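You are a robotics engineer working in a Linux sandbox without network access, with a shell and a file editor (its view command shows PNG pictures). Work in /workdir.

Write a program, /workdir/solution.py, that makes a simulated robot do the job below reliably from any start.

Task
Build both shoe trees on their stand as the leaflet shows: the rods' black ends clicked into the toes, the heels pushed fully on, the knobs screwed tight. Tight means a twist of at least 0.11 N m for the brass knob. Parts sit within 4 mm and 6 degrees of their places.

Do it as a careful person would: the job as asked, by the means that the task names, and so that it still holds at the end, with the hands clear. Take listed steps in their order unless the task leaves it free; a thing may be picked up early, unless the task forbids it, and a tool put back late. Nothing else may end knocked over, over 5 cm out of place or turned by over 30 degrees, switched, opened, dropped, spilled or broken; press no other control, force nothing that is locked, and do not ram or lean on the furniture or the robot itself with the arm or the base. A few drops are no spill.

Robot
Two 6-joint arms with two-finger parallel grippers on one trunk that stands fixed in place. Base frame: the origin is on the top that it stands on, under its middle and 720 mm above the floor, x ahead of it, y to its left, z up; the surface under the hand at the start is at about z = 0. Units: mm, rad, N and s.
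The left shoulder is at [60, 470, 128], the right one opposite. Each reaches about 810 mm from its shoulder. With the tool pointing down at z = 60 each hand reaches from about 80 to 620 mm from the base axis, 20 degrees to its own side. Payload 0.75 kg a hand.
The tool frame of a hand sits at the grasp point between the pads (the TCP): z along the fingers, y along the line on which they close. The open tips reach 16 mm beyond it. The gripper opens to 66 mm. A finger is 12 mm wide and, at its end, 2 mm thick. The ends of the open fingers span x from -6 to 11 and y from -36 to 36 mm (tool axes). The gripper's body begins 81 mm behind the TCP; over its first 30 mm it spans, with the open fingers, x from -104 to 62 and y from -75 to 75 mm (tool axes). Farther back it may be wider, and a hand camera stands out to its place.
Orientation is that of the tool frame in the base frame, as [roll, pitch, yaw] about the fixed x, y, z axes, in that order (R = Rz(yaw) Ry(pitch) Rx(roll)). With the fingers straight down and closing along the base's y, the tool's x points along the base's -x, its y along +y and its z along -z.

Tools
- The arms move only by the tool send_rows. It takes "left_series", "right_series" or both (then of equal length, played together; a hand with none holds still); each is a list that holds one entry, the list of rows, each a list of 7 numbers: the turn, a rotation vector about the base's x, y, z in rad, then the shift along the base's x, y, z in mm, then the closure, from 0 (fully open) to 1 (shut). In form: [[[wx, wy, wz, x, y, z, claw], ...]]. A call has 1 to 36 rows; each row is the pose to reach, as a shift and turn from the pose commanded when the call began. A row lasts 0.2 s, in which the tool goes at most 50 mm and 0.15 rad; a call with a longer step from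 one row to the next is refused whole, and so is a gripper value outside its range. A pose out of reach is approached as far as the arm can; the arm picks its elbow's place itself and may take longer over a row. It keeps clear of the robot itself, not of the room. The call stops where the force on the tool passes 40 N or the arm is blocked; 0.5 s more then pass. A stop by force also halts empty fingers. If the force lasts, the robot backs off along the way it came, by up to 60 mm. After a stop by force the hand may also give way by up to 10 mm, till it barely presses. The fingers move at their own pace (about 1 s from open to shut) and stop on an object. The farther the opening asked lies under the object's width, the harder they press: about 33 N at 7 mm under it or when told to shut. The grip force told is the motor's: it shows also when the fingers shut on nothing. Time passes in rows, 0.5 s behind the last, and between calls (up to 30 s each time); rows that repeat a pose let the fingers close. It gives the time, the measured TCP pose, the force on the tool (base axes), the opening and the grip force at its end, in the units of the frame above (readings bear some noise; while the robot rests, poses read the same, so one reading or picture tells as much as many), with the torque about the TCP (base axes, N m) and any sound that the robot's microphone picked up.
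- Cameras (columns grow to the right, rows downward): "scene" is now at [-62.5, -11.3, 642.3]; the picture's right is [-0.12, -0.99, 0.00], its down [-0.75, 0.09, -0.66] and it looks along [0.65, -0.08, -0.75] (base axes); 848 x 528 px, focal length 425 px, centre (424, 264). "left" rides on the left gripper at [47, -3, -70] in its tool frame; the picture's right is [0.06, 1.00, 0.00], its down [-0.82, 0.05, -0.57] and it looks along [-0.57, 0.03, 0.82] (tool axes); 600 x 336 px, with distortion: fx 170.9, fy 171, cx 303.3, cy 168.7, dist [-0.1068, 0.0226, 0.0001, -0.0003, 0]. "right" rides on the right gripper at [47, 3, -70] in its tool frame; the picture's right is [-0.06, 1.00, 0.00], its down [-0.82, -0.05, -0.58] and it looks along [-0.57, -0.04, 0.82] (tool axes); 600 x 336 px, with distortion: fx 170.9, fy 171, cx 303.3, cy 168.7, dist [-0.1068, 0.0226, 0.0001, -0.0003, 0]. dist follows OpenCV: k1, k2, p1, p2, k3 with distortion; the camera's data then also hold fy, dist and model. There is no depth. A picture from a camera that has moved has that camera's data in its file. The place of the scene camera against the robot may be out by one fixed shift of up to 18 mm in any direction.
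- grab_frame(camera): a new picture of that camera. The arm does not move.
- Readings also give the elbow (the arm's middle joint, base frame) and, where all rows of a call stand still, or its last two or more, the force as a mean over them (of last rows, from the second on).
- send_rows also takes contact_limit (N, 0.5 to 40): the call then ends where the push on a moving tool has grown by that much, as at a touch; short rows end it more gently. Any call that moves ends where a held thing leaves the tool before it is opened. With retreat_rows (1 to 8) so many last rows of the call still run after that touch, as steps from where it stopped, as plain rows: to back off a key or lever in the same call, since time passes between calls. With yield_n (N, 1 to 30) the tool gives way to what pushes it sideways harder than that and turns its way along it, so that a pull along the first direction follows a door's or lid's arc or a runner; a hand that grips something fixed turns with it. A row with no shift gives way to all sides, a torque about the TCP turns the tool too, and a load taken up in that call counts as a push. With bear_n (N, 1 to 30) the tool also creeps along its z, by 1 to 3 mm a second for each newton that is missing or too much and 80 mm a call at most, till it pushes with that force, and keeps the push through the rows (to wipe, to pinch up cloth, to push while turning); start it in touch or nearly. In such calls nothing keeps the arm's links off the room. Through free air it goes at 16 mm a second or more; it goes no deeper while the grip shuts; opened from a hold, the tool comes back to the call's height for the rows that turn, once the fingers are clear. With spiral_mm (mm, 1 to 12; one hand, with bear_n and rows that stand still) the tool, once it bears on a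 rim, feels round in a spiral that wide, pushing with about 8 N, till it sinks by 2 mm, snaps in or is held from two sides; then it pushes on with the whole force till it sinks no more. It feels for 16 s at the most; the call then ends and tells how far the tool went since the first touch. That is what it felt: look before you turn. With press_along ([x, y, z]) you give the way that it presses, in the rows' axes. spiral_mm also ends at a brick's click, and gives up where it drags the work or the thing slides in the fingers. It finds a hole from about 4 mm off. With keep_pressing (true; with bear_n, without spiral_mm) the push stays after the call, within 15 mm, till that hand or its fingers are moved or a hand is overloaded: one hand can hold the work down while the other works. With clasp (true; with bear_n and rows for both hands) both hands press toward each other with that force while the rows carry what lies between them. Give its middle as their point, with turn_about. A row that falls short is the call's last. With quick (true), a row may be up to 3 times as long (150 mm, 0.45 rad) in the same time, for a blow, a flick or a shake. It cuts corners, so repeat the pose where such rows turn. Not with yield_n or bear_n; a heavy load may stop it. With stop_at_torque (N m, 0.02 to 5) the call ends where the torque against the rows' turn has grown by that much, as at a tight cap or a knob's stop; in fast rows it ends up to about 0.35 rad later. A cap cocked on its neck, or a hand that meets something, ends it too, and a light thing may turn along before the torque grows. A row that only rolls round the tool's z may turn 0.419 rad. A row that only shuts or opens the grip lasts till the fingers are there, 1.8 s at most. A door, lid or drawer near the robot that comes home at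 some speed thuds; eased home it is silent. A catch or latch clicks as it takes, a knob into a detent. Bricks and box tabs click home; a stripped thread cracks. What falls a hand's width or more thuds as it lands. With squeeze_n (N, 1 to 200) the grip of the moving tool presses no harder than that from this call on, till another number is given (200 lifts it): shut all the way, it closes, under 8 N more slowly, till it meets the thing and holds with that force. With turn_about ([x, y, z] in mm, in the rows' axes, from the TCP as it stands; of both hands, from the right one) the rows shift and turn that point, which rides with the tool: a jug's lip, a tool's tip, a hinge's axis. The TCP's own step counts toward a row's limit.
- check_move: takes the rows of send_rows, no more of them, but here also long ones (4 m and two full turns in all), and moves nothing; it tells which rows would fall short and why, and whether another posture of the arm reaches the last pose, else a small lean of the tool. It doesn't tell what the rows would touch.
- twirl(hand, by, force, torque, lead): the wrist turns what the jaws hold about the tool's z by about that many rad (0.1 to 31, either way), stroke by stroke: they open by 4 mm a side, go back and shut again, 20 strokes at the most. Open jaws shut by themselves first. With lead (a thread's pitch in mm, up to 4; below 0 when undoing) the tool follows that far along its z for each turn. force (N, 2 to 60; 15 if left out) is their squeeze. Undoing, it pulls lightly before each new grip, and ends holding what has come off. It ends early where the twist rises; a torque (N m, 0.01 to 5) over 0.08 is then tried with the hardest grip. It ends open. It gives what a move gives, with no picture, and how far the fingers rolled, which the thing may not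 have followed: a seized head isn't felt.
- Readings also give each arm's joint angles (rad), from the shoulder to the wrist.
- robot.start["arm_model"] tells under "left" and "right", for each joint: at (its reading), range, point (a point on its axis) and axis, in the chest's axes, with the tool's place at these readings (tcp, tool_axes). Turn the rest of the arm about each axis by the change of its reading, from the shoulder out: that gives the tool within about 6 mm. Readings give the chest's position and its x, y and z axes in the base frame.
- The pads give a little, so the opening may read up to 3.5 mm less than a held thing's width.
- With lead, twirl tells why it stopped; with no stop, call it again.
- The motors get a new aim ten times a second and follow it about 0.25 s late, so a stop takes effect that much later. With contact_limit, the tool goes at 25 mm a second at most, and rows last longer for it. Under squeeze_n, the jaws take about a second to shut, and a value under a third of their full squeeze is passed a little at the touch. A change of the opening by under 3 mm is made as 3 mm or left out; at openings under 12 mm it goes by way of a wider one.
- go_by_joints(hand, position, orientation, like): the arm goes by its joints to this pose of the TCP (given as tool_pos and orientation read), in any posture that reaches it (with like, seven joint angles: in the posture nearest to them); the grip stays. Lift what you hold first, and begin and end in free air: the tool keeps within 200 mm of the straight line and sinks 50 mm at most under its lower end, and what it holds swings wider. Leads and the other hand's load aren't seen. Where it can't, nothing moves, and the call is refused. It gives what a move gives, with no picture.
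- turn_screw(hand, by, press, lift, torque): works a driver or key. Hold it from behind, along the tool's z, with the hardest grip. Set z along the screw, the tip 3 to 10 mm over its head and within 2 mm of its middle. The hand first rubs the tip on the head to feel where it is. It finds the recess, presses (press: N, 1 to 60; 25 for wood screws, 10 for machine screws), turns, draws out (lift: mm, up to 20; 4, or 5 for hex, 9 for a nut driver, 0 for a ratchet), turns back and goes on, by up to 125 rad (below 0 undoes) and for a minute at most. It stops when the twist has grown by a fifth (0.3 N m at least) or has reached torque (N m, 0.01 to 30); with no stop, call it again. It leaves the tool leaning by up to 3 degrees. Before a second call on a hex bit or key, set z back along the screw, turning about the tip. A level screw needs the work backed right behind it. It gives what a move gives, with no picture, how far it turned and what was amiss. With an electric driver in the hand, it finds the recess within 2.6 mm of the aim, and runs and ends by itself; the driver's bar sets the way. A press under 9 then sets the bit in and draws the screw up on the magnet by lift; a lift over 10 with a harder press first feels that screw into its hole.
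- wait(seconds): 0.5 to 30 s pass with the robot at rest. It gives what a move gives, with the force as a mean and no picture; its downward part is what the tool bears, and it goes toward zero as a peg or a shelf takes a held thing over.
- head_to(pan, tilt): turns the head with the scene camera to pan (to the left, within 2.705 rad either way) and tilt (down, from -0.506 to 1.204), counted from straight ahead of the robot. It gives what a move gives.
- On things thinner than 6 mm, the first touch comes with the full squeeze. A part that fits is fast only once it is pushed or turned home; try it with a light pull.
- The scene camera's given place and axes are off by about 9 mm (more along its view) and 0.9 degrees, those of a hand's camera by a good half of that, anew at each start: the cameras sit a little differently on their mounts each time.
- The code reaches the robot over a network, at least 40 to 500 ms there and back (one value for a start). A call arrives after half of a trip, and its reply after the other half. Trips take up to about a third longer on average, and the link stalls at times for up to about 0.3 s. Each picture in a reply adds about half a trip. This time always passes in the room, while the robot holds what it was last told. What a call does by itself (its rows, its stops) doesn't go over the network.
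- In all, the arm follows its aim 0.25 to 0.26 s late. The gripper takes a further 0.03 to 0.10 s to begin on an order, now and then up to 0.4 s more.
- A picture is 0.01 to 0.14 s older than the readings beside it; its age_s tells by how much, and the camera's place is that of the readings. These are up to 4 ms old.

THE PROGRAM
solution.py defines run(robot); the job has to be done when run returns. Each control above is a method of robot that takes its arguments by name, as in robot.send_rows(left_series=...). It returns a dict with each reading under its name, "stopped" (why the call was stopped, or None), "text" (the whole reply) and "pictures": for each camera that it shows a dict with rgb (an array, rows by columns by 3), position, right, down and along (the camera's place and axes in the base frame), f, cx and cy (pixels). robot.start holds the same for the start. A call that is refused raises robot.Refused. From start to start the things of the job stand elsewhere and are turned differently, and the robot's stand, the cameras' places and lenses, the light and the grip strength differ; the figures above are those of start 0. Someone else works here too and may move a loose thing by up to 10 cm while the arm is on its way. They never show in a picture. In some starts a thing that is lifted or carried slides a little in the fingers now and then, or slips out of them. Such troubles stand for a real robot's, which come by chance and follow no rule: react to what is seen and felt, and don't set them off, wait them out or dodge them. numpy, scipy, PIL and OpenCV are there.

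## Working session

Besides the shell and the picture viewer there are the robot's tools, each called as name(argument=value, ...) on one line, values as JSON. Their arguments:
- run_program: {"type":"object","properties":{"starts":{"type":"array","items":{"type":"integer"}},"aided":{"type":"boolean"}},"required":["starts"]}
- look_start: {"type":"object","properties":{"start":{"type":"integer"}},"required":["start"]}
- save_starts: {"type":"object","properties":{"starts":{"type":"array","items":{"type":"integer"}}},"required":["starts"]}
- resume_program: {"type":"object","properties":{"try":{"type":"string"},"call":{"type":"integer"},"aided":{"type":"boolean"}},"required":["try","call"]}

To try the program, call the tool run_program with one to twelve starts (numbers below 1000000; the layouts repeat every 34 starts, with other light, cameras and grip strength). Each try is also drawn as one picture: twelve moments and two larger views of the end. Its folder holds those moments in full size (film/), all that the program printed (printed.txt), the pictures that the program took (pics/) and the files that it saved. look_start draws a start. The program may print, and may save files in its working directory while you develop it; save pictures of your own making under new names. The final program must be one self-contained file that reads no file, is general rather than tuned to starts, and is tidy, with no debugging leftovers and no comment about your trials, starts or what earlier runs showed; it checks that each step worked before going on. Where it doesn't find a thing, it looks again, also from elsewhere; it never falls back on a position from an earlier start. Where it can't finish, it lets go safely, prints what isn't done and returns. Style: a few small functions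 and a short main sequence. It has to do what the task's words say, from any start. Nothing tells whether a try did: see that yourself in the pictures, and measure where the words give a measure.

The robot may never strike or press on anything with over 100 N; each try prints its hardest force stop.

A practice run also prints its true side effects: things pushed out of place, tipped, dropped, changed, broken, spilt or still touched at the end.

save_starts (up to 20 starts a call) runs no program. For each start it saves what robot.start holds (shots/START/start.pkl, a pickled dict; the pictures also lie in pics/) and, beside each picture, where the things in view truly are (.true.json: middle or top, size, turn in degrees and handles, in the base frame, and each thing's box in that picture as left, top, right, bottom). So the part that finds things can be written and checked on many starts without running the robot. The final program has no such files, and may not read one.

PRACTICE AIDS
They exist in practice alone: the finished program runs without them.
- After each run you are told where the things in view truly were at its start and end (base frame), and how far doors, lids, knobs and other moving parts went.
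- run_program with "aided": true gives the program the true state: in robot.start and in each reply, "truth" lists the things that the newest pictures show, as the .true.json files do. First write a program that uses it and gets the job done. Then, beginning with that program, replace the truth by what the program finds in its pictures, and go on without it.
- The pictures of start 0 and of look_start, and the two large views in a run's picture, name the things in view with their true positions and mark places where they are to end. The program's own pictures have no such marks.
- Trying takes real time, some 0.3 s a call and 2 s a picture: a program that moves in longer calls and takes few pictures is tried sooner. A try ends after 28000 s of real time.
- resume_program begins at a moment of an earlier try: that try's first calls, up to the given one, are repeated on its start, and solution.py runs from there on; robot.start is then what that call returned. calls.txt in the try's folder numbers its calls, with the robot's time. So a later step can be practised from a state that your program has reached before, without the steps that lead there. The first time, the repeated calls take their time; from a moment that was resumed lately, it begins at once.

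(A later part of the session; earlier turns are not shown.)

```bash
cd /workdir; cat src/d_chain.py src/e_arm.py
```

```text
# ---------------------------------------------------------------- arms

JOINTS = [0, 1, 3, 4, 5, 6]


class Chain:
    """An arm's kinematics as its motors read them, in the base frame."""

    def __init__(self, model, chest):
        self.zero = np.array(model['at'])[JOINTS]
        self.limits = np.array(model['range'])[JOINTS]
        self.points = np.array(model['point'])[JOINTS] + chest
        self.axes = unit(np.array(model['axis'])[JOINTS])
        axes = Rotation.from_matrix(np.array(model['tool_axes']).T).as_matrix()
        self.tool = pose(np.add(model['tcp'], chest), axes)
        self.shoulder = self.points[1]

    def forward(self, joints, jacobian=False):
        T, points, axes = np.eye(4), [], []
        for point, axis, angle in zip(self.points, self.axes, joints - self.zero):
            points.append(T[:3, :3] @ point + T[:3, 3])
            axes.append(T[:3, :3] @ axis)
            R = cv2.Rodrigues(axis * angle)[0]
            T = T @ pose(point - R @ point, R)
        T = T @ self.tool
        return (T, np.c_[np.cross(axes, T[:3, 3] - points), axes].T) if jacobian else T

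    def inverse(self, goal, joints):
        for _ in range(30):
            T, J = self.forward(joints, True)
            change = np.linalg.solve(J, step_between(T, goal))
            joints = joints + change / max(1, norm(change) / 0.3)
            if norm(change) < 1e-3:
                break
        return joints

    def facing(self, goal):
        """A relaxed posture that is turned toward the goal."""
        now, wanted = (np.arctan2(*(T[:3, 3] - self.shoulder)[1::-1]) for T in (self.tool, goal))
        return np.array([self.zero[0] + self.axes[0, 2] * (wanted - now), 0.1, 1.5, 0, 1.5, 0])

    def elbow(self, joints):
        return apply(self.forward(np.r_[joints[:2], self.zero[2:]]) @ inv(self.tool), self.points[2])

    def comfortable(self, joints):
        inside = (joints > self.limits[:, 0] + 0.06) & (joints < self.limits[:, 1] - 0.06)
        wrist = apply(self.forward(joints) @ inv(self.tool), self.points[4])
        return inside.all() and abs(joints[3]) < 1.7 and joints[4] > 0.3 and norm(wrist - self.shoulder) < 592


class Calibration:
    """What the readings miss: joint offsets, the arm's foot in the stand's frame, the camera's mount."""

    def __init__(self, chain, mount, stand):
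        self.chain, self.mount_as_told = chain, mount
        self.foot_as_told = inv(stand) @ shift(*chain.shoulder)
        self.x = np.zeros(24)
        self.cov = spread((0.008, 2.2), (18, 1.2), (4, 0.5), (0.3, 0.06))
        self.slack = self.cov[18:, 18:].copy()

    def base(self, x):
        return self.foot_as_told @ twist(x[6:12]) @ shift(*-self.chain.shoulder)

    def mount(self, x):
        return twist(x[12:18] * [1, 1, 1, 0, 0, 0]) @ self.mount_as_told @ twist(x[12:18] * [0, 0, 0, 1, 1, 1])

    def tool(self, joints, x=None):
        x = self.x if x is None else x
        return self.base(x) @ self.chain.forward(joints + x[:6]) @ twist(x[18:])

    def camera(self, joints, x=None):
        return self.tool(joints, x) @ self.mount(self.x if x is None else x)

    def joints(self, goal, near=None):
        goal = inv(self.base(self.x)) @ goal
        joints = self.chain.inverse(goal, self.chain.facing(goal) if near is None else near + self.x[:6])
        return (joints - self.x[:6] + np.pi) % (2 * np.pi) - np.pi

    def forget_slack(self):
        """The last six numbers are the play of a single pose."""
        self.x[18:], self.cov[18:], self.cov[:, 18:] = 0, 0, 0
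        self.cov[18:, 18:] = self.slack

    def update(self, picture, edges, place, nudges):
        """Fits from each of the nudged starts and takes the best fit over if it is good."""
        self.forget_slack()
        fits = [Fit(picture, edges, place, self.x, self.cov, self.x + nudge) for nudge in nudges]
        fit = max(fits, key=lambda fit: fit.count)
        if fit.share > 0.4 and fit.count >= 20:
            self.x, self.cov = fit.x, fit.cov
        self.x[18:] = 0
        return fit

    def fit_fingers(self, picture, gap):
        return self.update(picture, lambda eye: finger_edges(gap), lambda x: inv(self.mount(x)), [0])

    def fit_stand(self, picture):
        unsure = np.sqrt(np.diag(self.cov)[3:6]).max() > 0.02
        nudges = [0] + [sign * 0.06 * np.eye(24)[k] for k in (3, 4, 5) for sign in (-1, 1) if unsure]
        return self.update(picture, stand_edges, lambda x: inv(self.camera(picture.joints, x)), nudges)


COMPLIANCE = np.array([5.7, 4.3, 4.3, 14, 9, 20]) * 1e-6  # rad per N mm


class Arm:
    """Moves one hand in the stand's frame.

    `aim` holds the commanded joint angles. The joints trail it by their friction
    and their load, so each aim leads by as much.
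    """

    def __init__(self, robot, name, stand):
        self.robot, self.name, self.closure, self.snaps = robot, name, 0.0, 0
        self.hold = self.other = self.pressing = None
        self.chain = Chain(robot.start['arm_model'][name], robot.start['chest position'])
        self.read(robot.wait(seconds=1))
        self.calibration = Calibration(self.chain, inv(self.told) @ grab(robot, name).pose, stand)
        self.aim = self.chain.inverse(shift(*self.told[:3, 3]) @ hand(), self.joints)
        self.sag, self.doubt = np.zeros(6), np.full(6, 20.0)

    def read(self, reply):
        turned = Rotation.from_euler('xyz', reply[self.name + '_orientation']).as_matrix()
        self.told = pose(reply[self.name + '_tool_pos'], turned)
        self.joints = self.chain.inverse(self.told, np.array(reply[self.name + '_joint angles'])[JOINTS])
        self.gap = reply[self.name + '_finger_gap']
        self.snaps += 'snap' in reply['text']
        return reply

    @property
    def pose(self):
        return self.calibration.tool(self.joints)

    @property
    def base(self):
        return self.calibration.base(self.calibration.x)

    def outward(self, point):
        """The level vector from the shoulder to a point."""
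        return (point - apply(self.base, self.chain.shoulder))[:2]

    def bearing(self, point):
        return np.degrees(np.arctan2(*self.outward(point)[::-1]))

    @property
    def holds(self):
        return self.hold is not None and self.gap > self.hold.part.width / 2

    def lag(self, joints, directions):
        reach = norm((self.chain.forward(joints)[:3, 3] - self.chain.shoulder)[:2])
        friction = np.array([3, 2.5 + 0.034 * reach, 7, 3, 4.5, 2.5])
        return (directions * friction + [0, 2.5 - 0.036 * reach, 9, 0, -18, 0]) / 1000 + self.sag

    def reset_aim(self):
        """A stop leaves the hand commanded to where it is."""
        self.aim, self.doubt = self.joints, np.full(6, 20.0)

    def learn_sag(self, directions):
        """Learns from a free move how the joints trail. What is too much for sag is put down to the aim."""
        self.doubt += 0.7
        gain = np.abs(directions) * self.doubt / (self.doubt + 1)
        sag = self.sag + gain * (self.aim - self.joints - self.lag(self.joints, directions))
        self.sag, self.doubt = np.clip(sag, -0.03, 0.03), self.doubt * (1 - gain)
        self.aim = self.aim + self.sag - sag

    def series(self, aims):
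        steps = [step_between(self.chain.forward(self.aim), self.chain.forward(aim)) for aim in aims]
        return {self.name + '_series': [[[*np.roll(step, 3).tolist(), self.closure] for step in steps]]}

    def send(self, aims, rows=36, **options):
        self.pressing = None
        for first in range(0, len(aims), rows):
            part = aims[first:first + rows]
            reply = self.read(self.robot.send_rows(**self.series(part), **options))
            self.aim = part[-1]
            if reply['stopped']:
                self.other.read(reply)
                self.reset_aim()
                self.other.reset_aim()
                if self.other.pressing is not None:
                    self.other.press(self.other.pressing)
                break
        return reply

    def reaches(self, goal):
        """Tells whether the arm takes a pose at ease, with the back of its elbow clear of the wall."""
        joints = self.calibration.joints(goal)
        elbow = apply(self.base, self.chain.elbow(joints))[:2] - 57 * unit(self.outward(goal[:3, 3]))
        exact = norm(step_between(self.calibration.tool(joints), goal)) < 0.1
        return exact and self.chain.comfortable(joints) and elbow[1] > WALL + 55

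    def allows(self, goals):
        """Asks the robot whether the hand can go through these poses without meeting it."""
        stops = [self.joints, *map(self.calibration.joints, goals)]
        path = [joints for a, b in zip(stops, stops[1:]) for joints in np.linspace(a, b, 5)[1:]]
        return 'short' not in self.robot.check_move(**self.series(path))['text']

    def plan(self, goal, pace):
        """The aims for an eased straight move, and the way that each joint turns at its end."""
        start, end = self.joints, self.calibration.joints(goal)
        origin, way = self.pose[:3, 3], goal[:3, 3] - self.pose[:3, 3]
        swing = np.abs(end - start)
        turning = max(swing[0], swing[1], swing[3:].sum(), norm(step_between(self.pose, goal)[3:]))
        count = int(np.ceil(1.5 * max(norm(way) / pace, turning / 0.1))) + 2
        aims, joints, lead = [], start, self.aim - start
        for share in np.linspace(0, 1, count + 1)[1:]:
            share = share * share * (3 - 2 * share)
            between = start + share * (end - start)
            T = pose(origin + share * way, self.calibration.tool(between)[:3, :3])
            before, joints = joints, self.calibration.joints(T, between)
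            directions = np.sign(joints - before)
            lead = lead + np.clip(self.lag(joints, directions) - lead, -0.02, 0.02)
            aims.append(joints + lead)
        return aims, directions

    def move(self, goal, pace=28):
        """Goes straight to a pose in free air."""
        aims, directions = self.plan(goal, pace)
        stopped = self.send(aims)['stopped']
        if stopped or norm(step_between(self.pose, goal) * [1, 1, 1, 200, 200, 200]) > 30:
            self.reset_aim()
            raise Failed(f'the {self.name} hand was stopped on its way')
        self.learn_sag(directions)

    def settle(self, goal, within=0.6):
        """Trims the last millimetres, if it can without the shoulder, whose friction is the greatest."""
        scale = np.array([1, 1, 1, 50, 50, 50])
        for _ in range(8):
            error = step_between(self.pose, goal) * scale
            if norm(error[:3]) < within and norm(error[3:]) < 2 * within:
                return True
            to_base = np.kron(np.eye(2), self.base[:3, :3].T)
            J = self.chain.forward(self.joints, True)[1] * scale[:, None]
            change = np.linalg.solve(J, to_base @ error)
            if abs(change[1]) < 0.008:
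                change = np.linalg.lstsq(J * [1, 0, 1, 1, 1, 1], to_base @ error, rcond=None)[0]
            directions = np.sign(change) * (np.abs(change) * norm(J, axis=0) > 0.25)
            aim = self.joints + change * np.abs(directions) + self.lag(self.joints, directions)
            self.send([(self.aim + aim) / 2, aim])
            self.learn_sag(directions)
        return False

    def glide(self, goals, pace=6):
        """Goes through poses at which the hand may touch something."""
        return all(not self.send(self.plan(goal, pace)[0])['stopped'] for goal in goals)

    def push(self, force):
        """Pushes from where the hand is, with a force on top of the friction."""
        J = np.kron(np.eye(2), self.base[:3, :3]) @ self.chain.forward(self.joints, True)[1]
        directions = np.sign(np.linalg.solve(J, np.r_[force, 0, 0, 0]))
        aim = self.joints + self.lag(self.joints, directions) + COMPLIANCE * (force @ J[:3])
        return self.send([*np.linspace(self.aim, aim, 5)[1:], aim])

    def press(self, force):
        """Pushes, and takes the push up again whenever a stop of the other hand ends it."""
        self.push(force)
        self.pressing = force

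    def relax(self):
        self.push(np.zeros(3))

    def roll(self, angle, pace=8, **options):
        """Turns the last joint alone, clockwise as seen from behind the hand. Gives the degrees that it went."""
        start, end = self.joints[5], self.aim + np.radians(angle) * np.eye(6)[5]
        self.send(list(np.linspace(self.aim, end, int(abs(angle) / pace) + 2)[1:]), 176 // pace, **options)
        return np.degrees(self.joints[5] - start)

    def set_gap(self, gap, squeeze=200):
        self.closure = float(np.clip(1 - gap / 66, 0, 1))
        return self.send([self.aim] * 2, squeeze_n=squeeze)

    def open(self):
        if self.closure:
            self.set_gap(66)

    def hide_fingers(self, picture):
        for side in (-1, 1):
            rim = polyline(finger_rim(side, self.gap), DARK, 3)[0]
            picture.hide(picture.pixels(apply(inv(self.calibration.mount(self.calibration.x)), rim)))

    def look(self, masked=True):
        picture = grab(self.robot, self.name)
        self.joints = self.chain.inverse(picture.pose @ inv(self.calibration.mount_as_told), self.joints)
        picture.joints, picture.tool, picture.pose = self.joints, self.pose, self.calibration.camera(self.joints)
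        if masked:
            self.hide_fingers(picture)
        return picture

    def viewing(self, target, distance, hand, above=0.1):
        """The pose, turned like `hand`, that shows a point a little above the picture's middle."""
        mount = self.calibration.mount(self.calibration.x)
        return shift(*target) @ hand @ shift(*-apply(mount, unit(np.array([0, -above, 1])) * distance))

    def over(self, T, height, radius=0):
        """The pose raised to a height, and moved in or out till it is in reach and that far from the shoulder."""
        T, way = shift(z=max(0, height - T[2, 3])) @ T, self.outward(T[:3, 3])
        for step in np.arange(max(0, radius - norm(way)), 200, 10) * np.sign(350 - norm(way)):
            if self.reaches(shift(*step * unit(way)) @ T):
                return shift(*step * unit(way)) @ T
        return T

    def route(self, goal, height=125):
        """Poses that lead up, over and down to a goal, with any wide turn made away from the shoulder."""
        here = self.pose
        radius = 250 if norm(step_between(here, goal)[3:]) > 0.3 else 0
        stops = [here]
        for T in (self.over(here, height), self.over(here, height, radius),
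                  self.over(goal, height, radius), self.over(goal, height)):
            if min(np.abs(T - other).max() for other in (stops[-1], goal)) > 12:
                stops.append(T)
        return stops[1:] + [goal]

    def travel(self, goal, height=125):
        for stop in self.route(goal, height):
            self.move(stop)


def grab(robot, camera):
    return Picture(robot.grab_frame(camera=camera)['pictures'][camera])


def calibrate(arm, side):
    """Shows the stand to a hand's camera from many sides and fits the arm's errors to it."""
    calibration, pictures = arm.calibration, []
    for yaw, pitch, roll, distance in ((45, 0, 0, 320), (0, -15, 0, 280), (-40, 0, 12, 230), (15, 15, -15, 220),
                                       (60, -20, 0, 200), (90, 0, 15, 200), (90, 22, 0, 230), (135, 5, -12, 220),
                                       (170, -15, 0, 220), (90, -10, -15, 180)):
        views = [arm.viewing((0, side * y, STAND_TOP), distance, hand(-side * yaw, pitch, side * roll), 0.3)
                 for y in range(70, 200, 25)]
        view = next(filter(arm.reaches, views), None)
        if view is not None:
            arm.travel(view)
            picture = arm.look(masked=False)
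            if len(pictures) < 3:
                calibration.fit_fingers(picture, arm.gap)
            arm.hide_fingers(picture)
            picture.free[cv2.dilate(picture.maps[..., CEDAR], np.ones((5, 5))) > 0.7] = 0
            calibration.fit_stand(picture)
            pictures.append(picture)
    calibration.cov *= 9
    shares = [calibration.fit_stand(picture).share for picture in pictures]
    return len(shares) >= 5 and np.median(shares) > 0.6
```

```bash
cd /workdir; cat src/f_find.py src/g_bench.py
```

```text
# ---------------------------------------------------------------- finding things

def fit_pose(picture, edges, T, cov, middle=(0, 0, 0), frame=np.eye(4)):
    """Refines a pose given in `frame`; `cov` is about the point `middle`, in that frame's axes."""
    pivot = shift(*apply(T, middle))
    before, after = inv(picture.pose) @ frame @ pivot, inv(pivot) @ T
    fit = Fit(picture, edges, lambda x: before @ twist(x) @ after, np.zeros(6), cov)
    fit.pose = pivot @ twist(fit.x) @ after
    return fit


def fit_part(picture, part, T, cov, frame=np.eye(4)):
    return fit_pose(picture, part.edges, T, cov, part.middle, frame)


def fit_stand(picture):
    """The stand's pose in the base frame, as the scene camera has it."""
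    xs, ys = np.arange(100, 600, 2.0), np.arange(-500, 500, 2.0)
    pine = picture.maps[..., WOOD] - picture.maps[..., CEDAR] - picture.maps[..., BRASS]
    mask = cv2.morphologyEx(np.uint8(picture.from_above(pine, xs, ys, 25) > 0.4), cv2.MORPH_OPEN, np.ones((9, 9)))
    contours = cv2.findContours(mask, cv2.RETR_EXTERNAL, cv2.CHAIN_APPROX_NONE)[0]
    if not contours:
        return None
    (v, u), _, angle = cv2.minAreaRect(max(contours, key=cv2.contourArea))
    guess = shift(xs[0] + 2 * u, ys[0] + 2 * v) @ turn(z=-((angle + 45) % 90 - 45))
    fits = [fit_pose(picture, stand_edges, shift(z=z) @ guess, spread((9, 1.5))) for z in (0, -15, 15)]
    fit = max(fits, key=lambda fit: fit.count)
    return fit.pose if fit.share > 0.5 else None


def find_stand(robot):
    for pan, tilt in (None, None), (0, 0.9), (0.3, 1), (-0.3, 1):
        if pan is not None:
            robot.head_to(pan=pan, tilt=tilt)
        T = fit_stand(grab(robot, 'scene'))
        if T is not None:
            return shift(*T[:2, 3]) @ turn(z=heading(T))
    raise Failed('the stand was not found')


def resting(part, rotation, spot):
    """The pose of a part that lies on the ground, turned so, with its middle over a spot."""
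    T = pose(rotation=rotation[:3, :3]) @ shift(*-part.middle)
    return shift(spot[0], spot[1], ground(spot) - apply(T, part.body)[:, 2].min()) @ T


def spot_of(part, T):
    return apply(T, part.middle)


def nearest_first(part, poses, point):
    return sorted(poses, key=lambda T: norm(spot_of(part, T) - point))


def on_table(point):
    return -290 < point[0] < 175 and abs(point[1]) < 600


def patches(picture, part):
    """Rough poses for the patches that have the part's colour and about its size."""
    mask = np.uint8(cv2.GaussianBlur(picture.maps[..., part.cue], (0, 0), 1) > 0.3) & picture.free
    _, labels, stats, middles = cv2.connectedComponentsWithStats(mask)
    spots = []
    for k in np.flatnonzero(stats[:, cv2.CC_STAT_AREA] > 20)[1:]:
        spot = picture.on_level(middles[k], 25)
        spot = picture.on_level(middles[k], ground(spot) + part.middle[2])
        shape = cv2.convexHull(np.float32(picture.project(apply(resting(part, np.eye(4), spot), part.body))))
        size = stats[k, cv2.CC_STAT_AREA] / max(cv2.contourArea(shape), 1)
        if on_table(spot) and 0.3 < size < 1.5:
            spots.append(spot)
        elif on_table(spot) and 1.5 <= size < 3.5:
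            pixels = np.float32(np.argwhere(labels == k)[:, ::-1])
            halves = cv2.kmeans(pixels, 2, None, (cv2.TERM_CRITERIA_MAX_ITER, 10, 0), 2, cv2.KMEANS_PP_CENTERS)[2]
            spots += list(picture.on_level(halves, spot[2]))
    return [shift(*spot - part.middle) for spot in spots]


def rod_likeness(picture, poses):
    """How much the picture shows a bar with a black end at each of these poses."""
    places = [(8, 5), (8, 14), (8, 28), (11, -110), *((11, y) for y in range(-6, -95, -11))]
    pattern = np.array([[(side * x, y, 0, 1) for side in (-1, 0, 1)] for x, y in places])
    pixels = picture.project(np.einsum('nij,psj->npsi', poses[:, :3], pattern))
    left, middle, right = np.moveaxis(picture.sample(picture.maps, pixels)[..., [BRIGHT, WOOD]], 2, 0)
    steel = np.median(middle[:, 4:], axis=1, keepdims=True)
    way = unit(steel - np.median(np.concatenate([left[:, 4:], right[:, 4:]], 1), axis=1, keepdims=True))
    stands_out = np.minimum(((middle - left) * way).sum(2), ((middle - right) * way).sum(2))
    bar = np.sort((stands_out * picture.sees(pixels).all(2))[:, 4:], axis=1)[:, 1:7].mean(1)
    ends = ((steel - middle[:, 3:4]) * way).sum(2)[:, 0]
    around = np.c_[(left + right)[:, :2, 0].mean(1) / 2, middle[:, 2, 0], steel[:, 0, 0] - 0.7]
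    black = around.min(1) - middle[:, :2, 0].max(1)
    return np.minimum(bar, 2 * ends).clip(0) * black.clip(0) * (1 - steel[:, 0, 1]) * (1 - middle[:, 0, 1])


def bars(picture):
    """Rough poses for the rods: dark spots from which a bar leads away."""
    xs, ys = np.arange(-290, 175, 2.0), np.arange(-600, 300, 2.0)
    light = picture.from_above(picture.maps[..., BRIGHT], xs, ys, 23)
    dark = cv2.GaussianBlur(light, (0, 0), 4) - cv2.GaussianBlur(light, (0, 0), 1.5)
    peaks = (dark > 0.05) & (dark == cv2.dilate(dark, np.ones((5, 5)))) & (cv2.erode(light, np.ones((7, 7))) > 0)
    turns = np.array([turn(z=yaw) @ shift(y=y) for yaw in range(0, 360, 3) for y in (-6, -11)])
    found = []
    for row, column in np.argwhere(peaks):
        poses = shift(xs[row], ys[column], 23) @ turns
        scores = rod_likeness(picture, poses)
        found.append((scores.max(), poses[scores.argmax()]))
    rods = []
    for score, T in sorted(found, key=lambda item: -item[0]):
        apart = [np.abs(apply(inv(other), spot_of(Rod, T)) - Rod.middle)[:2] > (15, 90) for other in rods]
        if score > 0.05 and on_table(spot_of(Rod, T)) and all(map(any, apart)):
            rods.append(T)
    return rods


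def sightings(picture, part):
    return bars(picture) if part is Rod else patches(picture, part)


def overlap(picture, part, T):
    """How well the part's silhouette at a pose agrees with the patch of its colour (0 to 1)."""
    pixels = picture.project(apply(T, part.body))
    drawn = cv2.fillConvexPoly(np.zeros_like(picture.free), cv2.convexHull(np.int32(np.rint(pixels))), 1)
    around = cv2.dilate(drawn, np.ones((15, 15))) & picture.free
    coloured = np.uint8(picture.maps[..., part.cue] > 0.3) & around
    return (drawn & coloured).sum() / max(((drawn | coloured) & around).sum(), 1)


def guesses(picture, part, rough):
    """The poses worth fitting for a part that was sighted roughly."""
    spot = spot_of(part, rough)
    if part is Rod:
        flanks = apply(rough, [[(x, y, 0) for y in range(-90, 0, 2)] for x in (-8, 8)])
        wood = picture.sample(picture.maps, picture.project(flanks))[..., WOOD]
        on_rests = ground(spot) == BOARD_TOP and (wood > 0.5).sum(1).min() >= 3
        return [shift(*picture.on_level(picture.project(spot), ground(spot) + (14 if on_rests else 5)) - spot) @ rough]
    poses = []
    for rest in part.rests:
        turns = [resting(part, turn(z=yaw) @ rest, spot) for yaw in range(0, 360, 20)]
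        poses += sorted(turns, key=lambda T: -overlap(picture, part, T))[:5]
    return poses


def recognise(picture, part, rough):
    """Fits a part that was sighted roughly, lying flat or else leaning. Gives its pose, or None."""
    fits = []
    for guess in guesses(picture, part, rough):
        loose = fit_part(picture, part, guess, spread(((4, 4, 3), (5, 5, 8))))
        fits.append(fit_part(picture, part, loose.pose, spread((2, 3))))
        flat = shift(*spot_of(part, loose.pose)[:2] - spot_of(part, guess)[:2]) @ guess
        yaw = np.degrees(step_between(guess, loose.pose)[5])
        flat = about(spot_of(part, flat), turn(z=yaw)) @ flat
        fits.append(fit_part(picture, part, flat, FLAT))
        fits[-1].share += 0.04
    fit = max(fits, key=lambda fit: fit.share * (fit.count > 25))
    note('best', fit)  # dev
    return fit.pose if fit.share > 0.65 and fit.count > 25 else None


def meeting(pictures, spots):
    """The point nearest to the lines of sight through a spot of each picture."""
    eyes = [picture.pose[:3, 3] for picture in pictures]
    across = [np.eye(3) - np.outer(ray, ray) for ray in unit(np.subtract(spots, eyes))]
    return np.linalg.solve(sum(across), sum(plane @ eye for plane, eye in zip(across, eyes)))


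def recognise_knob(pictures, spots):
    """Tells from two low views how a knob lies. Gives its pose, or None."""
    spot = meeting(pictures, spots)
    guesses = [shift(*spot) @ rest @ shift(*-Knob.middle) for rest in Knob.rests]
    trials = [[fit_part(picture, Knob, T, spread((2, (0.2, 0.2, 6)))) for picture in pictures] for T in guesses]
    fits = max(trials, key=lambda fits: sum(fit.share for fit in fits))
    note('knob shares', str(np.round([[fit.share for fit in fits] for fits in trials], 2).T.tolist()))  # dev
    if min(fit.share for fit in fits) < 0.55:
        return None
    between = stepped(fits[0].pose, step_between(fits[0].pose, fits[1].pose) / 2)
    return resting(Knob, between, meeting(pictures, [spot_of(Knob, fit.pose) for fit in fits]))


# ---------------------------------------------------------------- the bench

class Bench:
    """The two arms, calibrated to the stand, and what is known of the parts."""

    def __init__(self, robot):
        self.robot, self.stand, self.placed, self.loose = robot, find_stand(robot), {}, []
        self.arms = self.left, self.right = Arm(robot, 'left', self.stand), Arm(robot, 'right', self.stand)
        self.left.other, self.right.other = self.right, self.left
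        self.pressed, self.back, self.sighted, self.misses = None, LEAFLETS, [], 0

    def park(self, arm):
        x, y, _ = arm.chain.shoulder
        goal = inv(self.stand) @ shift(x + 200, 0.6 * y, 290) @ hand(-np.sign(y) * 40)
        if norm(step_between(arm.pose, goal)[:3]) > 25:
            arm.travel(goal)

    def masked(self, picture):
        for (part, *_), T in self.placed.items():
            picture.cover(part, T)
        return picture

    def anchor(self, moved):
        """Keeps the frame on the stand, which has moved so."""
        moved = shift(*moved[:2, 3]) @ turn(z=heading(moved))
        self.stand = self.stand @ moved
        for arm in self.arms:
            arm.calibration.foot_as_told = inv(moved) @ arm.calibration.foot_as_told

    def locate(self, arm):
        """Looks where the stand is now, since its board slides easily."""
        side = np.sign(arm.chain.shoulder[1])
        for _ in range(3):
            if self.view(arm, np.array([0, side * 70, STAND_TOP]), 230, -side * 90, 0.3):
                fit = fit_pose(self.masked(arm.look()), stand_edges, np.eye(4), spread(((6, 6, 0.2), (0.05, 0.05, 1))))
                if fit.share > 0.55:
                    return self.anchor(fit.pose)
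            self.park(arm)
            self.anchor(inv(self.stand) @ find_stand(self.robot))
        raise Failed('the stand was lost from view')

    def clearance(self, tool, gap):
        """How far a hand keeps from the room, the robot's foot and the parts. Its tips may come near the ground."""
        own = hand_points(gap)
        points = apply(tool, own)
        gaps = [self.back + 0.45 * points[:, 2] - points[:, 0], points[:, 1] - WALL - 20,
                (points[:, 2] - ground(points)) * np.where(own[:, 2] > 0, 30, 1),
                outside(points, [(-90, 132, 0), (90, 147, 48)]),
                outside(apply(self.stand, points), [(-60, -50, 0), (65, 50, 90)])]
        things = [(part, T) for (part, *_), T in self.placed.items()] + self.loose
        return np.min(gaps + [outside(apply(inv(T), points), part.body) for part, T in things])

    def view(self, arm, spot, distance, facing=None, above=0.1, pitches=(0, -20, 20, -40), unlike=None):
        """Brings a hand's camera to bear on a spot, from whichever side it can, or from another than `unlike`."""
        yaws = [] if facing is None else [facing, facing + 180]
        yaws += list(arm.bearing(spot) + np.roll([0, 45, -45, 90, -90, 135, -135], -self.misses))
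        for pitch in pitches:
            for yaw in yaws:
                goal = arm.viewing(spot, distance, hand(yaw, pitch), above)
                sight = unit(spot - apply(goal, arm.calibration.mount_as_told[:3, 3]))
                if ((unlike is None or sight @ unit(spot - unlike.pose[:3, 3]) < 0.85)
                        and norm(arm.outward(goal[:3, 3])) > 170 and arm.reaches(goal)
                        and self.clearance(goal, 66) > 10 and arm.allows(arm.route(goal))):
                    arm.open()
                    arm.travel(goal)
                    return True
        return False

    def overviews(self, arms):
        """Pictures of the table: from the head, then from the hands."""
        for arm in arms * 2:
            picture = grab(self.robot, 'scene')
            stand = fit_stand(picture)
            picture.pose = inv(self.stand if stand is None else stand) @ picture.pose
            yield self.masked(picture)
            for x, y in (-130, 200), (50, 200), (50, 420), (-130, 420), (-130, 0), (30, 0):
                if self.view(self.use(arm, arms), np.array([x, np.sign(arm.chain.shoulder[1]) * y, 0]), 330):
                    yield self.masked(arm.look())
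            self.park(arm)

    def use(self, arm, arms):
        """Gets the other arm out of the way of this one."""
        for other in arms:
            if other is not arm and other.pose[2, 3] < 280:
                self.park(other)
        return arm

    def close_up(self, arm, part, rough, unlike=None):
        """Gives a close picture of a part that was sighted and its rough pose in it, following it if it has moved."""
        for _ in range(3):
            spot = spot_of(part, rough)
            how = {Rod: (175, heading(rough), 0.5), Knob: (150, None, 0.1, (27, 15, 0, -20))}.get(part, (190,))
            if not self.view(arm, spot, *how, unlike=unlike):
                break
            picture = self.masked(arm.look())
            near = nearest_first(part, sightings(picture, part), spot)
            if not near or norm(spot_of(part, near[0]) - spot) > 140:
                break
            rough = near[0]
            if norm(spot_of(part, rough) - spot) < 25:
                return picture, rough
        raise Failed(f'the {part.name} is not seen from near')

    def examine(self, arm, part, rough):
        """Looks closely at a part that was sighted and gives its pose."""
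        picture, rough = self.close_up(arm, part, rough)
        if part is Knob:
            other, again = self.close_up(arm, part, rough, picture)
            T = recognise_knob([picture, other], [spot_of(part, rough), spot_of(part, again)])
        else:
            T = recognise(picture, part, rough)
        if T is None:
            raise Failed(f'this is no {part.name}')
        picture.cover(part, T, 6)
        self.loose = [(kind, other) for kind in (Heel, Knob) for other in sightings(picture, kind)]
        return T

    def candidates(self, arms, part, toward, expected):
        yield from expected
        for picture in self.overviews(arms):
            self.sighted = nearest_first(part, sightings(picture, part), toward)[:4]
            yield from self.sighted

    def find(self, arms, part, toward, *expected):
        """Looks for a loose part, the nearest to a point first. Gives the arm that is at it, and its pose."""
        self.loose = []
        for rough in self.candidates(arms, part, toward, expected):
            arm = min(arms, key=lambda arm: norm(arm.outward(spot_of(part, rough) - (0, 50, 0))))
            with suppress(Failed):
                return arm, self.examine(self.use(arm, arms), part, rough)
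            self.misses += 1
        raise Failed(f'no {part.name} was found')

    def room(self, arm, goal, gap):
        """The clearance of a hand that comes in to a pose, fingers first."""
        way = goal, goal @ shift(z=-55)
        upright = goal[2, 2] < -0.6 and abs(goal[2, 1]) < 0.45
        return min(self.clearance(G, gap) for G in way) if upright and all(map(arm.reaches, way)) else -np.inf

    def choose(self, arm, part, T, grips, places):
        """The first of the places, with the first of the grips, for which the hand has room at both ends."""
        self.back = max(self.back, apply(T, part.body)[:, 0].max() + 2)
        rooms = [self.room(arm, T @ grip, part.opening) for grip in grips]
        for needed in 8, 3, -3:
            fitting = [grip for grip, room in zip(grips, rooms) if room > needed]
            for place in places:
                for grip in list(fitting):
                    if self.room(arm, place @ grip, part.opening) > needed:
                        nearer = shift(*-6 * unit(arm.outward(T[:3, 3])), -4) @ T @ grip
                        if arm.allows([*arm.route(T @ grip @ shift(z=-55)), nearer]):
                            return grip, place
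                        fitting = [other for other in fitting if other is not grip]
        raise Failed(f'there is no room to take the {part.name}')

    def take(self, arm, part, T, grip):
        """Takes hold of a part, watching that it stays where it was."""
        arm.set_gap(part.opening)
        arm.travel(T @ grip @ shift(z=-55))
        for back in 24, 10:
            fit = fit_part(self.masked(arm.look()), part, T, spread(((3, 3, 0.3), (0.3, 0.3, 2))))
            if fit.share < 0.3 or norm(step_between(T, fit.pose)[:3]) > 7:
                raise Failed(f'the {part.name} is no longer where it was')
            if part in (Heel, Knob):
                T = shift(*step_between(T, fit.pose)[:2]) @ T
            arm.move(T @ grip @ shift(z=-back), 10)
        arm.move(T @ grip, 10)
        arm.settle(T @ grip, 1.2)
        arm.set_gap(0)
        if abs(arm.gap + 1.5 - part.width) > 4:
            arm.set_gap(part.opening)
            raise Failed(f'the {part.name} was missed')
        arm.hold = Hold(arm, part, T)
        return arm.hold

    def press(self, x):
        """Presses a toe into its recess with the left fingertips, which also keeps the board from sliding."""
        arm = self.left
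        if self.pressed != x:
            self.clear()
            self.locate(self.right)
            goal = shift(x, TOE_BACK + 80, RECESS_FLOOR + 31) @ hand(-90, 45) @ shift(-8, 0, -16)
            arm.set_gap(0)
            arm.travel(shift(0, 6, 22) @ goal, 110)
            arm.move(shift(0, 2, 8) @ goal, 8)
            self.pressed = x
            arm.glide([shift(0, -1, -3) @ goal])
            arm.press(np.array([0, -5, -17]))

    def let_up(self):
        if self.pressed is not None:
            self.pressed = None
            self.left.relax()
            self.left.move(shift(0, 10, 55) @ self.left.pose)

    def clear(self):
        """Puts back what the hands hold and takes them away."""
        for arm in self.right, self.left:
            for attempt in range(3):
                with suppress(Failed, self.robot.Refused):
                    hold = arm.hold
                    if arm.holds and hold.origin is not None and attempt == 0:
                        hold.put_down(hold.origin, 75)
                    elif hold:
                        hold.release()
                    if arm is self.left:
                        self.let_up()
                    self.park(arm)
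                    break


class Hold:
    """A part in a hand. `pose` is the part's pose in the tool's frame."""

    def __init__(self, arm, part, T):
        self.arm, self.part, self.origin = arm, part, T
        held = inv(arm.pose) @ T
        across = np.abs(held[1, :2]).argmax()
        squared = np.cross(held[:3, across], (0, np.sign(held[1, across]), 0))
        if part in (Rod, Heel):
            held = about(spot_of(part, held), twist(np.r_[0, 0, 0, squared])) @ held
        self.pose = shift(y=-apply(held, part.body.min(0) / 2 + part.body.max(0) / 2)[1]) @ held
        self.seen = None if part in (Rod, Knob) else self.see(self.pose).pose

    @property
    def where(self):
        return self.arm.pose @ self.pose

    def tool(self, T):
        """Where the hand has to be for the part to be at a pose."""
        return T @ inv(self.pose)

    def see(self, guess):
        picture = self.arm.look()
        return fit_part(picture, self.part, guess, spread(((3, 0.5, 3), (0.7, 4, 0.7))), picture.tool)

    def feel(self):
        if not self.arm.holds:
            raise Failed(f'the {self.part.name} slipped out of the fingers')

    def follow(self):
        """Follows a slip in the fingers."""
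        self.feel()
        fit = self.see(self.seen)
        if np.abs(apply(fit.pose, self.part.body) - apply(self.seen, self.part.body)).max() > 3:
            self.pose, self.seen = fit.pose @ inv(self.seen) @ self.pose, fit.pose

    def follow_tip(self, picture, pivots):
        """Finds how far a rod has pivoted between the fingers, from where its tip is seen."""
        self.feel()
        pinch = np.array([0, -50, 0])
        guesses = [self.pose @ about(pinch, turn(x=pivot)) for pivot in pivots]
        cov = spread((0.3, (0.1, 2, 0.7)))
        fits = [fit_pose(picture, Rod.tip_edges, guess, cov, pinch, picture.tool) for guess in guesses]
        fit = max(fits, key=lambda fit: fit.count)
        note('tip', fit, apply(inv(self.pose) @ fit.pose, (0, 20, 0)) - (0, 20, 0))  # dev
        if fit.share > 0.5:
            self.pose = fit.pose

    def carry(self, T, level):
        """Takes the part to a pose, with its underside passing at a level."""
        below = self.arm.pose[2, 3] - apply(self.where, self.part.body)[:, 2].min()
        self.arm.travel(self.tool(T), level + below)

    def put_down(self, T, level):
        self.carry(shift(z=35) @ T, level)
        if self.seen is not None:
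            self.follow()
        self.arm.move(self.tool(shift(z=10) @ T), 10)
        self.arm.glide([self.tool(shift(z=-1) @ T)])
        self.arm.push(np.array([0, 0, -2]))
        note('put down', self.where)  # dev
        self.release()

    def release(self):
        self.arm.relax()
        self.arm.set_gap(min(self.part.opening, 2 * self.part.width))
        self.arm.hold = None
        self.arm.move(self.arm.pose @ shift(z=-50))
```

```bash
cd /workdir; cat src/h_steps.py
```

```text
# ---------------------------------------------------------------- the steps

HEEL_PLACE = TOE_BACK - TOE_TO_HEEL
KNOB_GRIP_HEIGHT = STAND_TOP + HEEL_HEIGHT + 20
TIGHT = 0.16  # N m


def seat_toe(bench, x):
    """Slides a toe into its recess, nose first."""
    place = shift(x, TOE_BACK, RECESS_FLOOR)
    bench.locate(bench.left)
    arm, T = bench.find([bench.left], Toe, (x, 110, 0))
    hold = bench.take(arm, Toe, T, bench.choose(arm, Toe, T, Toe.grips, [place])[0])
    nose_down = place @ about((0, 110, 0), turn(x=-7))
    hold.carry(shift(0, -9, 36) @ nose_down, 64)
    hold.follow()
    for z in 18, 10:
        arm.move(hold.tool(shift(0, -9, z) @ nose_down), 8)
    hold.follow()
    arm.glide([hold.tool(T) for T in (shift(0, -9, 2) @ nose_down, shift(0, 2, 2) @ nose_down, shift(0, 2, 0.5) @ place)])
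    arm.push(np.array([0, 0, -3]))
    note('toe at', hold.where)  # dev
    hold.feel()
    if hold.where[2, 3] > RECESS_FLOOR + 3.5:
        raise Failed('the toe did not sink into its recess')
    hold.release()
    bench.view(arm, spot_of(Toe, place), 170, -90)
    fit = fit_part(bench.masked(arm.look()), SeatedToe, place, spread((2, 2)))
    note('TOE', fit)  # dev
    truth('toe', fit.pose)  # dev
    if fit.share < 0.55 or norm(step_between(place, fit.pose)[:3]) > 4 or lean(fit.pose) > 5:
        raise Failed('the toe does not lie in its recess')
    bench.placed[Toe, x] = place


def see_toe(bench, x):
    arm = bench.right
    arm.open()
    arm.travel(arm.viewing((x, TOE_BACK, 47), 130, hand(90, 15), 0.05), 100)
    picture = arm.look()
    for (part, *_), T in bench.placed.items():
        if part is Rod:
            picture.cover(part, T, 1)
    cov = spread(((2, 2, 0.2), (0.2, 0.2, 1)))
    fits = [fit_part(picture, SeatedToe, shift(x, TOE_BACK + y, RECESS_FLOOR), cov) for y in (-3, 1)]
    fit = max(fits, key=lambda fit: fit.count)
    if fit.share < 0.5:
        raise Failed('the toe is not seen in its recess')
    return fit.pose


def peck(hold, place, aside):
    """Aims a rod's tip at the bore by sight and feels whether it goes in. Gives the bore's pose, or None."""
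    arm = hold.arm
    hold.follow_tip(arm.look(), range(-15, 16, 3))
    for y in -58, -48:
        arm.move(hold.tool(shift(y=y) @ place), 8)
    picture = arm.look()
    hold.follow_tip(picture, [0])
    mouth = fit_pose(picture, lambda eye: bore(np.zeros(3), 3.6, -1, eye), place, spread(((2, 0.1, 2), 0.01)))
    note('mouth', mouth)  # dev
    truth('rod', hold.where, picture)  # dev
    place = shift(*aside) @ (mouth.pose if mouth.share > 0.7 else place)
    for y in -36, -26:
        arm.move(hold.tool(shift(y=y) @ place), 8)
    note('tip at', apply(inv(place) @ hold.where, (0, 20, 0)))  # dev
    for y, least in (-15, -17.5), (-9, -12.5):
        arm.glide([hold.tool(shift(y=y) @ place)], 4)
        note('TIP', np.array(aside), apply(inv(place) @ hold.where, (0, 20, 0)), _ST['last']['right_force'])  # dev
        if (inv(place) @ hold.where)[1, 3] < least:
            arm.glide([hold.tool(shift(y=-36) @ place)], 8)
            return None
    return place


def click_home(hold, place):
    """Pushes ever harder on a rod that has entered its bore. Tells whether it clicked."""
    arm, snaps = hold.arm, hold.arm.snaps
    arm.glide([hold.tool(shift(y=1) @ place)], 4)
    for force in 8, 12, 15, 18, 21, 24, 24:
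        note('before', force, apply(inv(place) @ hold.where, (0, 20, 0)), _ST['last']['right_force'])  # dev
        if arm.snaps > snaps or (inv(place) @ hold.where)[1, 3] > 7:
            break
        arm.push(place[:3, 1] * force)
    if arm.snaps == snaps:
        arm.glide([hold.tool(shift(y=-36) @ place)], 4)
    return arm.snaps > snaps


def insert_rod(bench, x, side):
    bench.press(x)
    place = see_toe(bench, x) @ shift(side, 0, TOE_BORE_HEIGHT) @ turn(y=-25)
    arm, T = bench.find([bench.right], Rod, (x, -200, 0))
    hold = bench.take(arm, Rod, T, bench.choose(arm, Rod, T, Rod.grips, [T])[0])
    for dx, dz in (0, 0), (0, 0), (0, 1.2), (0, -1.2), (1.2, 0), (-1.2, 0):
        hold.carry(shift(0, -62, 18) @ place, 55)
        entered = peck(hold, place, (dx, 0, dz))
        if entered is not None and click_home(hold, entered):
            bench.placed[Rod, x, side] = place
            return hold.release()
    raise Failed('the rod did not click into the toe')


def see_heel(bench, T):
    """Looks at a tree from behind for its heel, which is near a pose. Gives the picture and the heel's pose."""
    arm = bench.right
    arm.open()
    arm.travel(arm.viewing(apply(T, (0, 50, 15)), 180, hand(90, 0), 0.2))
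    picture = arm.look()
    cov = spread(((3, 3, 0.2), (0.2, 0.2, 4)))
    fit = max((fit_part(picture, Heel, shift(y=y) @ T, cov) for y in (0, 5, -5)), key=lambda fit: fit.count)
    if fit.share < 0.45:
        raise Failed('the heel is not seen on the stand')
    return picture, fit.pose


def fit_rodded_toe(picture, x, heel):
    """Gives the pose of a toe with its rods, from a picture that also shows a heel."""
    free = picture.free.copy()
    picture.cover(Heel, heel)
    fit = fit_part(picture, RoddedToe, shift(x, TOE_BACK - 1, RECESS_FLOOR), spread(((1.5, 1.5, 0.2), (0.2, 0.2, 1))))
    picture.free = free
    return fit.pose


def slide_on(hold, place):
    """Slides a heel along the stand onto the rods until it goes no farther. Tells whether it did."""
    for dx in 0, 0, 2, -2, 4, -4:
        hold.arm.glide([hold.tool(place @ shift(dx, y)) for y in (-34, -27, -21, -14)], 4)
        note('HEEL', dx, inv(place) @ hold.where, _ST['last']['right_force'])  # dev
        if (inv(place) @ hold.where)[1, 3] > -17.5:
            hold.arm.glide([hold.tool(place @ shift(y=y)) for y in (-6, 4)], 4)
            for force in 6, 10, 14, 18:
                before = hold.where
                hold.arm.push(place[:3, 1] * force)
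                note('HEEL push', force, inv(place) @ hold.where, _ST['last']['right_force'])  # dev
                if force > 6 and (inv(place) @ hold.where)[1, 3] > -3.5 and hold.where[1, 3] - before[1, 3] < 0.7:
                    return True
    hold.arm.glide([hold.tool(place @ shift(y=-36))], 4)
    return False


def take_heel(bench, T):
    """Takes a heel that stands on the stand by its sides, low down."""
    bench.loose = []
    hold = bench.take(bench.right, Heel, T, shift(0, 10, 12) @ hand(90, 25) @ shift(-3, 0, -16))
    hold.origin = None
    return hold


def mount_heel(bench, x):
    behind = shift(x, -118, STAND_TOP)
    bench.press(x)
    arm, T = bench.find([bench.right], Heel, spot_of(Heel, behind))
    if outside(T[:3, 3], [(x - 8, -128, 28), (x + 8, -75, 37)]) > 0 or norm(step_between(T, behind)[3:]) > 0.2:
        bench.take(arm, Heel, T, bench.choose(arm, Heel, T, Heel.grips, [behind])[0]).put_down(behind, 72)
        T = behind
    picture, T = see_heel(bench, T)
    place = fit_rodded_toe(picture, x, T) @ shift(0, -TOE_TO_HEEL, STAND_TOP - RECESS_FLOOR + 0.3)
    hold = take_heel(bench, T)
    if not slide_on(hold, place):
        raise Failed('the heel did not go onto the rods')
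    hold.release()
    picture, T = see_heel(bench, place)
    truth('heel', T, picture)  # dev
    if (inv(place) @ T)[1, 3] < -4:
        raise Failed('the heel is not fully on')
    bench.placed[Heel, x] = T


def plan_knob(bench, arm, T):
    """The grip and the place for a knob's next move: upright to where both arms reach, or else one turn nearer to upright."""
    if lean(T) < 20:
        spots, tilts = apply(inv(bench.stand), [(165, y, 0) for y in (0, 55, -55)]), [0]
    else:
        side = np.sign(arm.chain.shoulder[1])
        spots = np.array([(x, side * y, 0) for x, y in ((-20, 330), (20, 290), (-70, 290))])
        tilts = (0, 90) if lean(T) < 135 else (90, 180)
    others = [spot_of(Knob, other) for other in bench.sighted + [other for _, other in bench.loose]]
    others = [other for other in others if norm(other - spot_of(Knob, T)) > 20]
    spots = [spot for spot in spots if all(norm((other - spot)[:2]) > 50 for other in others)]
    for tilt in tilts:
        rests = [turn(z=yaw) @ turn(x=tilt) @ turn(z=spin)
                 for yaw in range(0, 360, 30) for spin in (range(0, 360, 60) if tilt == 90 else [0])]
        with suppress(Failed):
            return bench.choose(arm, Knob, T, Knob.grips, [resting(Knob, rest, spot) for spot in spots for rest in rests])
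    raise Failed('there is no room to take the knob')


def fetch_knob(bench):
    """Hands a knob over by way of the table, standing it up first if need be. Gives the right hand's hold."""
    expected = []
    for _ in range(6):
        arm, T = bench.find(list(bench.arms), Knob, (-180, 0, 0), *expected)
        truth('knob', T)  # dev
        if arm is bench.right and lean(T) < 10 and any(bench.room(arm, T @ G, Knob.opening) > 3 for G in Knob.screwing_grips):
            return bench.take(arm, Knob, T, bench.choose(arm, Knob, T, Knob.screwing_grips, [T])[0])
        grip, place = plan_knob(bench, arm, T)
        bench.take(arm, Knob, T, grip).put_down(place, 95 if lean(T) < 20 else 50)
        expected = [place]
    raise Failed('the knob could not be stood up')


def wound_back(arm, point):
    """The hand upright at a point, with its wrist turned back as far as it goes."""
    return shift(*point) @ hand(arm.bearing(point) + 160)


def see_under(hold, heel, cov):
    """Fits a heel over which the hand holds a knob."""
    picture = hold.arm.look()
    picture.cover(Knob, hold.where)
    return picture, fit_part(picture, Heel, heel, cov)


def see_stud(hold, heel):
    """Gives a heel's pose as its stud shows it."""
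    picture, fit = see_under(hold, heel, spread(((2, 2, 0.2), (0.2, 0.2, 2))))
    if fit.share < 0.45:
        raise Failed('the heel is not seen on the stand')
    stud = fit_pose(picture, lambda eye: outline(Heel.stud, eye, YELLOW, 0.7), fit.pose, spread(((1, 1, 0.1), 0.01)))
    note('stud', stud)  # dev
    truth('heel', stud.pose)  # dev
    return stud.pose if stud.share > 0.6 else fit.pose


def has_caught(hold, heel):
    """Lifts a knob and draws it back a little. Tells whether the heel comes along."""
    arm = hold.arm
    heel, low = see_under(hold, heel, spread(((2, 2, 0.2), (0.2, 0.2, 3))))[1].pose, arm.pose
    arm.glide([shift(0, y, 4.5) @ low for y in (0, -5)], 3)
    picture, stayed = see_under(hold, heel, spread((0.4, 0.5)))
    came = fit_part(picture, Heel, shift(*step_between(low, arm.pose)[:3]) @ heel, spread((0.4, 1)))
    note('PULL', step_between(low, arm.pose)[:3], stayed, came)  # dev
    truth('heel', heel)  # dev
    return came.count > stayed.count


def start_knob(bench, x):
    """Sets a knob on its stud and gives it the first turn."""
    bench.clear()
    bench.locate(bench.right)
    hold = fetch_knob(bench)
    arm, heel = hold.arm, bench.placed[Heel, x]
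    for aside in (0, 0), (0, 0), (1.5, 1), (-1.5, 1), (0, -2):
        def above(height):
            return wound_back(arm, apply(heel, (*aside, STUD_TOP + height))) @ shift(*-hold.pose[:3, 3])

        arm.travel(above(28), 130)
        hold.feel()
        heel = see_stud(hold, heel)
        for height in 16, 6:
            arm.move(above(height), 8)
        arm.glide([above(-4)], 4)
        note('KNOB', aside, inv(heel) @ hold.where, _ST['last']['right_force'], arm.gap)  # dev
        truth('knob', hold.where, arm.look())  # dev
        arm.roll(320)
        note('KNOB rolled', inv(heel) @ hold.where, _ST['last']['right_force'], _ST['last']['right_torque'], arm.gap)  # dev
        hold.feel()
        low = arm.pose
        if has_caught(hold, heel):
            arm.glide([shift(0, 1, 1) @ low, low], 3)
            bench.placed[Knob, x] = heel @ shift(z=HEEL_HEIGHT + 3)
            return hold.release()
    raise Failed('the knob did not catch its thread')


def see_tree(bench, x):
    """Looks at a tree with its heel on. Gives the picture, the toe's pose and the heel's."""
    bench.locate(bench.right)
    picture, heel = see_heel(bench, bench.placed[Heel, x])
    bench.placed[Heel, x] = heel
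    return picture, fit_rodded_toe(picture, x, heel), heel


def grip_knob(arm, goal):
    arm.move(goal, 8)
    arm.settle(goal, 0.8)
    arm.relax()
    arm.set_gap(0)
    if abs(arm.gap + 1.5 - Knob.width) > 4:
        arm.set_gap(Knob.opening)
        raise Failed('the knob is not on its stud')


def true_up(bench, x, always=False):
    """Brings a tree in line with its recess and its heel fully on, by the knob, unless they are so already."""
    arm = bench.right
    for tries_left in 3, 2, 1, 0:
        _, toe, heel = see_tree(bench, x)
        aside, short = abs(heel[0, 3] - x), -TOE_TO_HEEL - (inv(toe) @ heel)[1, 3]
        note('TREE', toe, heel, aside, short)  # dev
        truth('heel', heel)  # dev
        if max(aside, short) < (2 if tries_left else 3.5) and not always:
            return
        always = False
        goal = shift(*heel[:2, 3], KNOB_GRIP_HEIGHT) @ hand(90)
        arm.set_gap(Knob.opening)
        arm.travel(shift(z=30) @ goal, 130)
        grip_knob(arm, goal)
        arm.glide([shift(x, y, KNOB_GRIP_HEIGHT - 0.5) @ hand(90) for y in (heel[1, 3], HEEL_PLACE + 3)], 3)
        note('TRUED', arm.pose, _ST['last']['right_force'])  # dev
        arm.relax()
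        arm.set_gap(Knob.opening)
        bench.placed[Heel, x] = shift(x, HEEL_PLACE, STAND_TOP)
        arm.move(shift(z=40) @ arm.pose)
    raise Failed('the tree does not stay in line with its heel fully on')


def screw_down(arm, goal):
    """Turns a knob stroke by stroke, till a fresh grip moves it no farther at the tightening torque."""
    for _ in range(14):
        grip_knob(arm, goal)
        turned = arm.roll(320, 5, stop_at_torque=TIGHT)
        note('STROKE', turned, step_between(goal, arm.pose)[:3], _ST['last']['right_force'], str(_ST['last']['right_torque']), arm.gap)  # dev
        truth('knob', arm.pose @ shift(z=20) @ turn(x=180), arm.look())  # dev
        arm.set_gap(40)
        if turned < 30:
            return
        arm.roll(-turned)
    raise Failed('the knob does not come tight')


def tighten_knob(bench, x):
    arm = bench.right
    true_up(bench, x)
    goal = wound_back(arm, np.array([x, HEEL_PLACE, KNOB_GRIP_HEIGHT]))
    arm.set_gap(Knob.opening)
    arm.travel(shift(z=30) @ goal, 130)
    arm.move(shift(z=8) @ goal, 8)
    screw_down(arm, goal)
    arm.move(shift(z=40) @ arm.pose)
    true_up(bench, x, always=True)
    picture, _, heel = see_tree(bench, x)
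    fit = fit_part(picture, Knob, heel @ shift(z=HEEL_HEIGHT + 2), spread(((0.3, 0.3, 2), 0.2)))
    note('SEAT', fit, (inv(heel) @ fit.pose)[2, 3] - HEEL_HEIGHT)  # dev
    truth('knob', fit.pose)  # dev
    if fit.share < 0.4 or (inv(heel) @ fit.pose)[2, 3] > HEEL_HEIGHT + 3:
        raise Failed('the knob is not down on its heel')


# ---------------------------------------------------------------- the job

def calibrate_arms(bench):
    for arm, side in (bench.left, 1), (bench.right, -1):
        bench.clear()
        if not (calibrate(arm, side) or calibrate(arm, side)):
            raise Failed(f'the {arm.name} arm could not be calibrated')
    bench.clear()


def steps():
    """What is to be done, in the leaflet's order, each with its function and that one's arguments."""
    trees = dict(zip(TREES, ('far', 'near')))
    yield 'getting to know the stand', calibrate_arms
    for x, tree in trees.items():
        yield f'seating the {tree} toe', seat_toe, x
    for x, tree in trees.items():
        for side, which in zip(BORES, ('first', 'second')):
            yield f'clicking the {which} rod into the {tree} toe', insert_rod, x, side
    for x, tree in trees.items():
        yield f'pushing the {tree} heel on', mount_heel, x
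    for x, tree in trees.items():
        yield f'starting the {tree} knob', start_knob, x
        yield f'tightening the {tree} knob', tighten_knob, x
    for x, tree in trees.items():
        yield f'checking the {tree} tree', true_up, x


def persist(bench, step, *args):
    """Does a step; after a mishap it clears the hands and begins the step again."""
    for tries_left in range(6, -1, -1):
        try:
            return step(bench, *args)
        except (Failed, bench.robot.Refused) as reason:
            note('MISHAP', str(reason))  # dev
            if not tries_left:
                raise
            bench.clear()


def run(robot):
    todo, bench = list(steps()), None
    try:
        bench = Bench(robot)
        while todo:
            persist(bench, *todo[0][1:])
            todo.pop(0)
            checkpoint(bench, str(len(todo)))  # dev
        print('Both shoe trees are built.')
    except (Failed, robot.Refused) as reason:
        print(f'Gave up: {reason}. Not done:', ', '.join(name for name, *_ in todo))
    if bench is not None:
        bench.clear()
```

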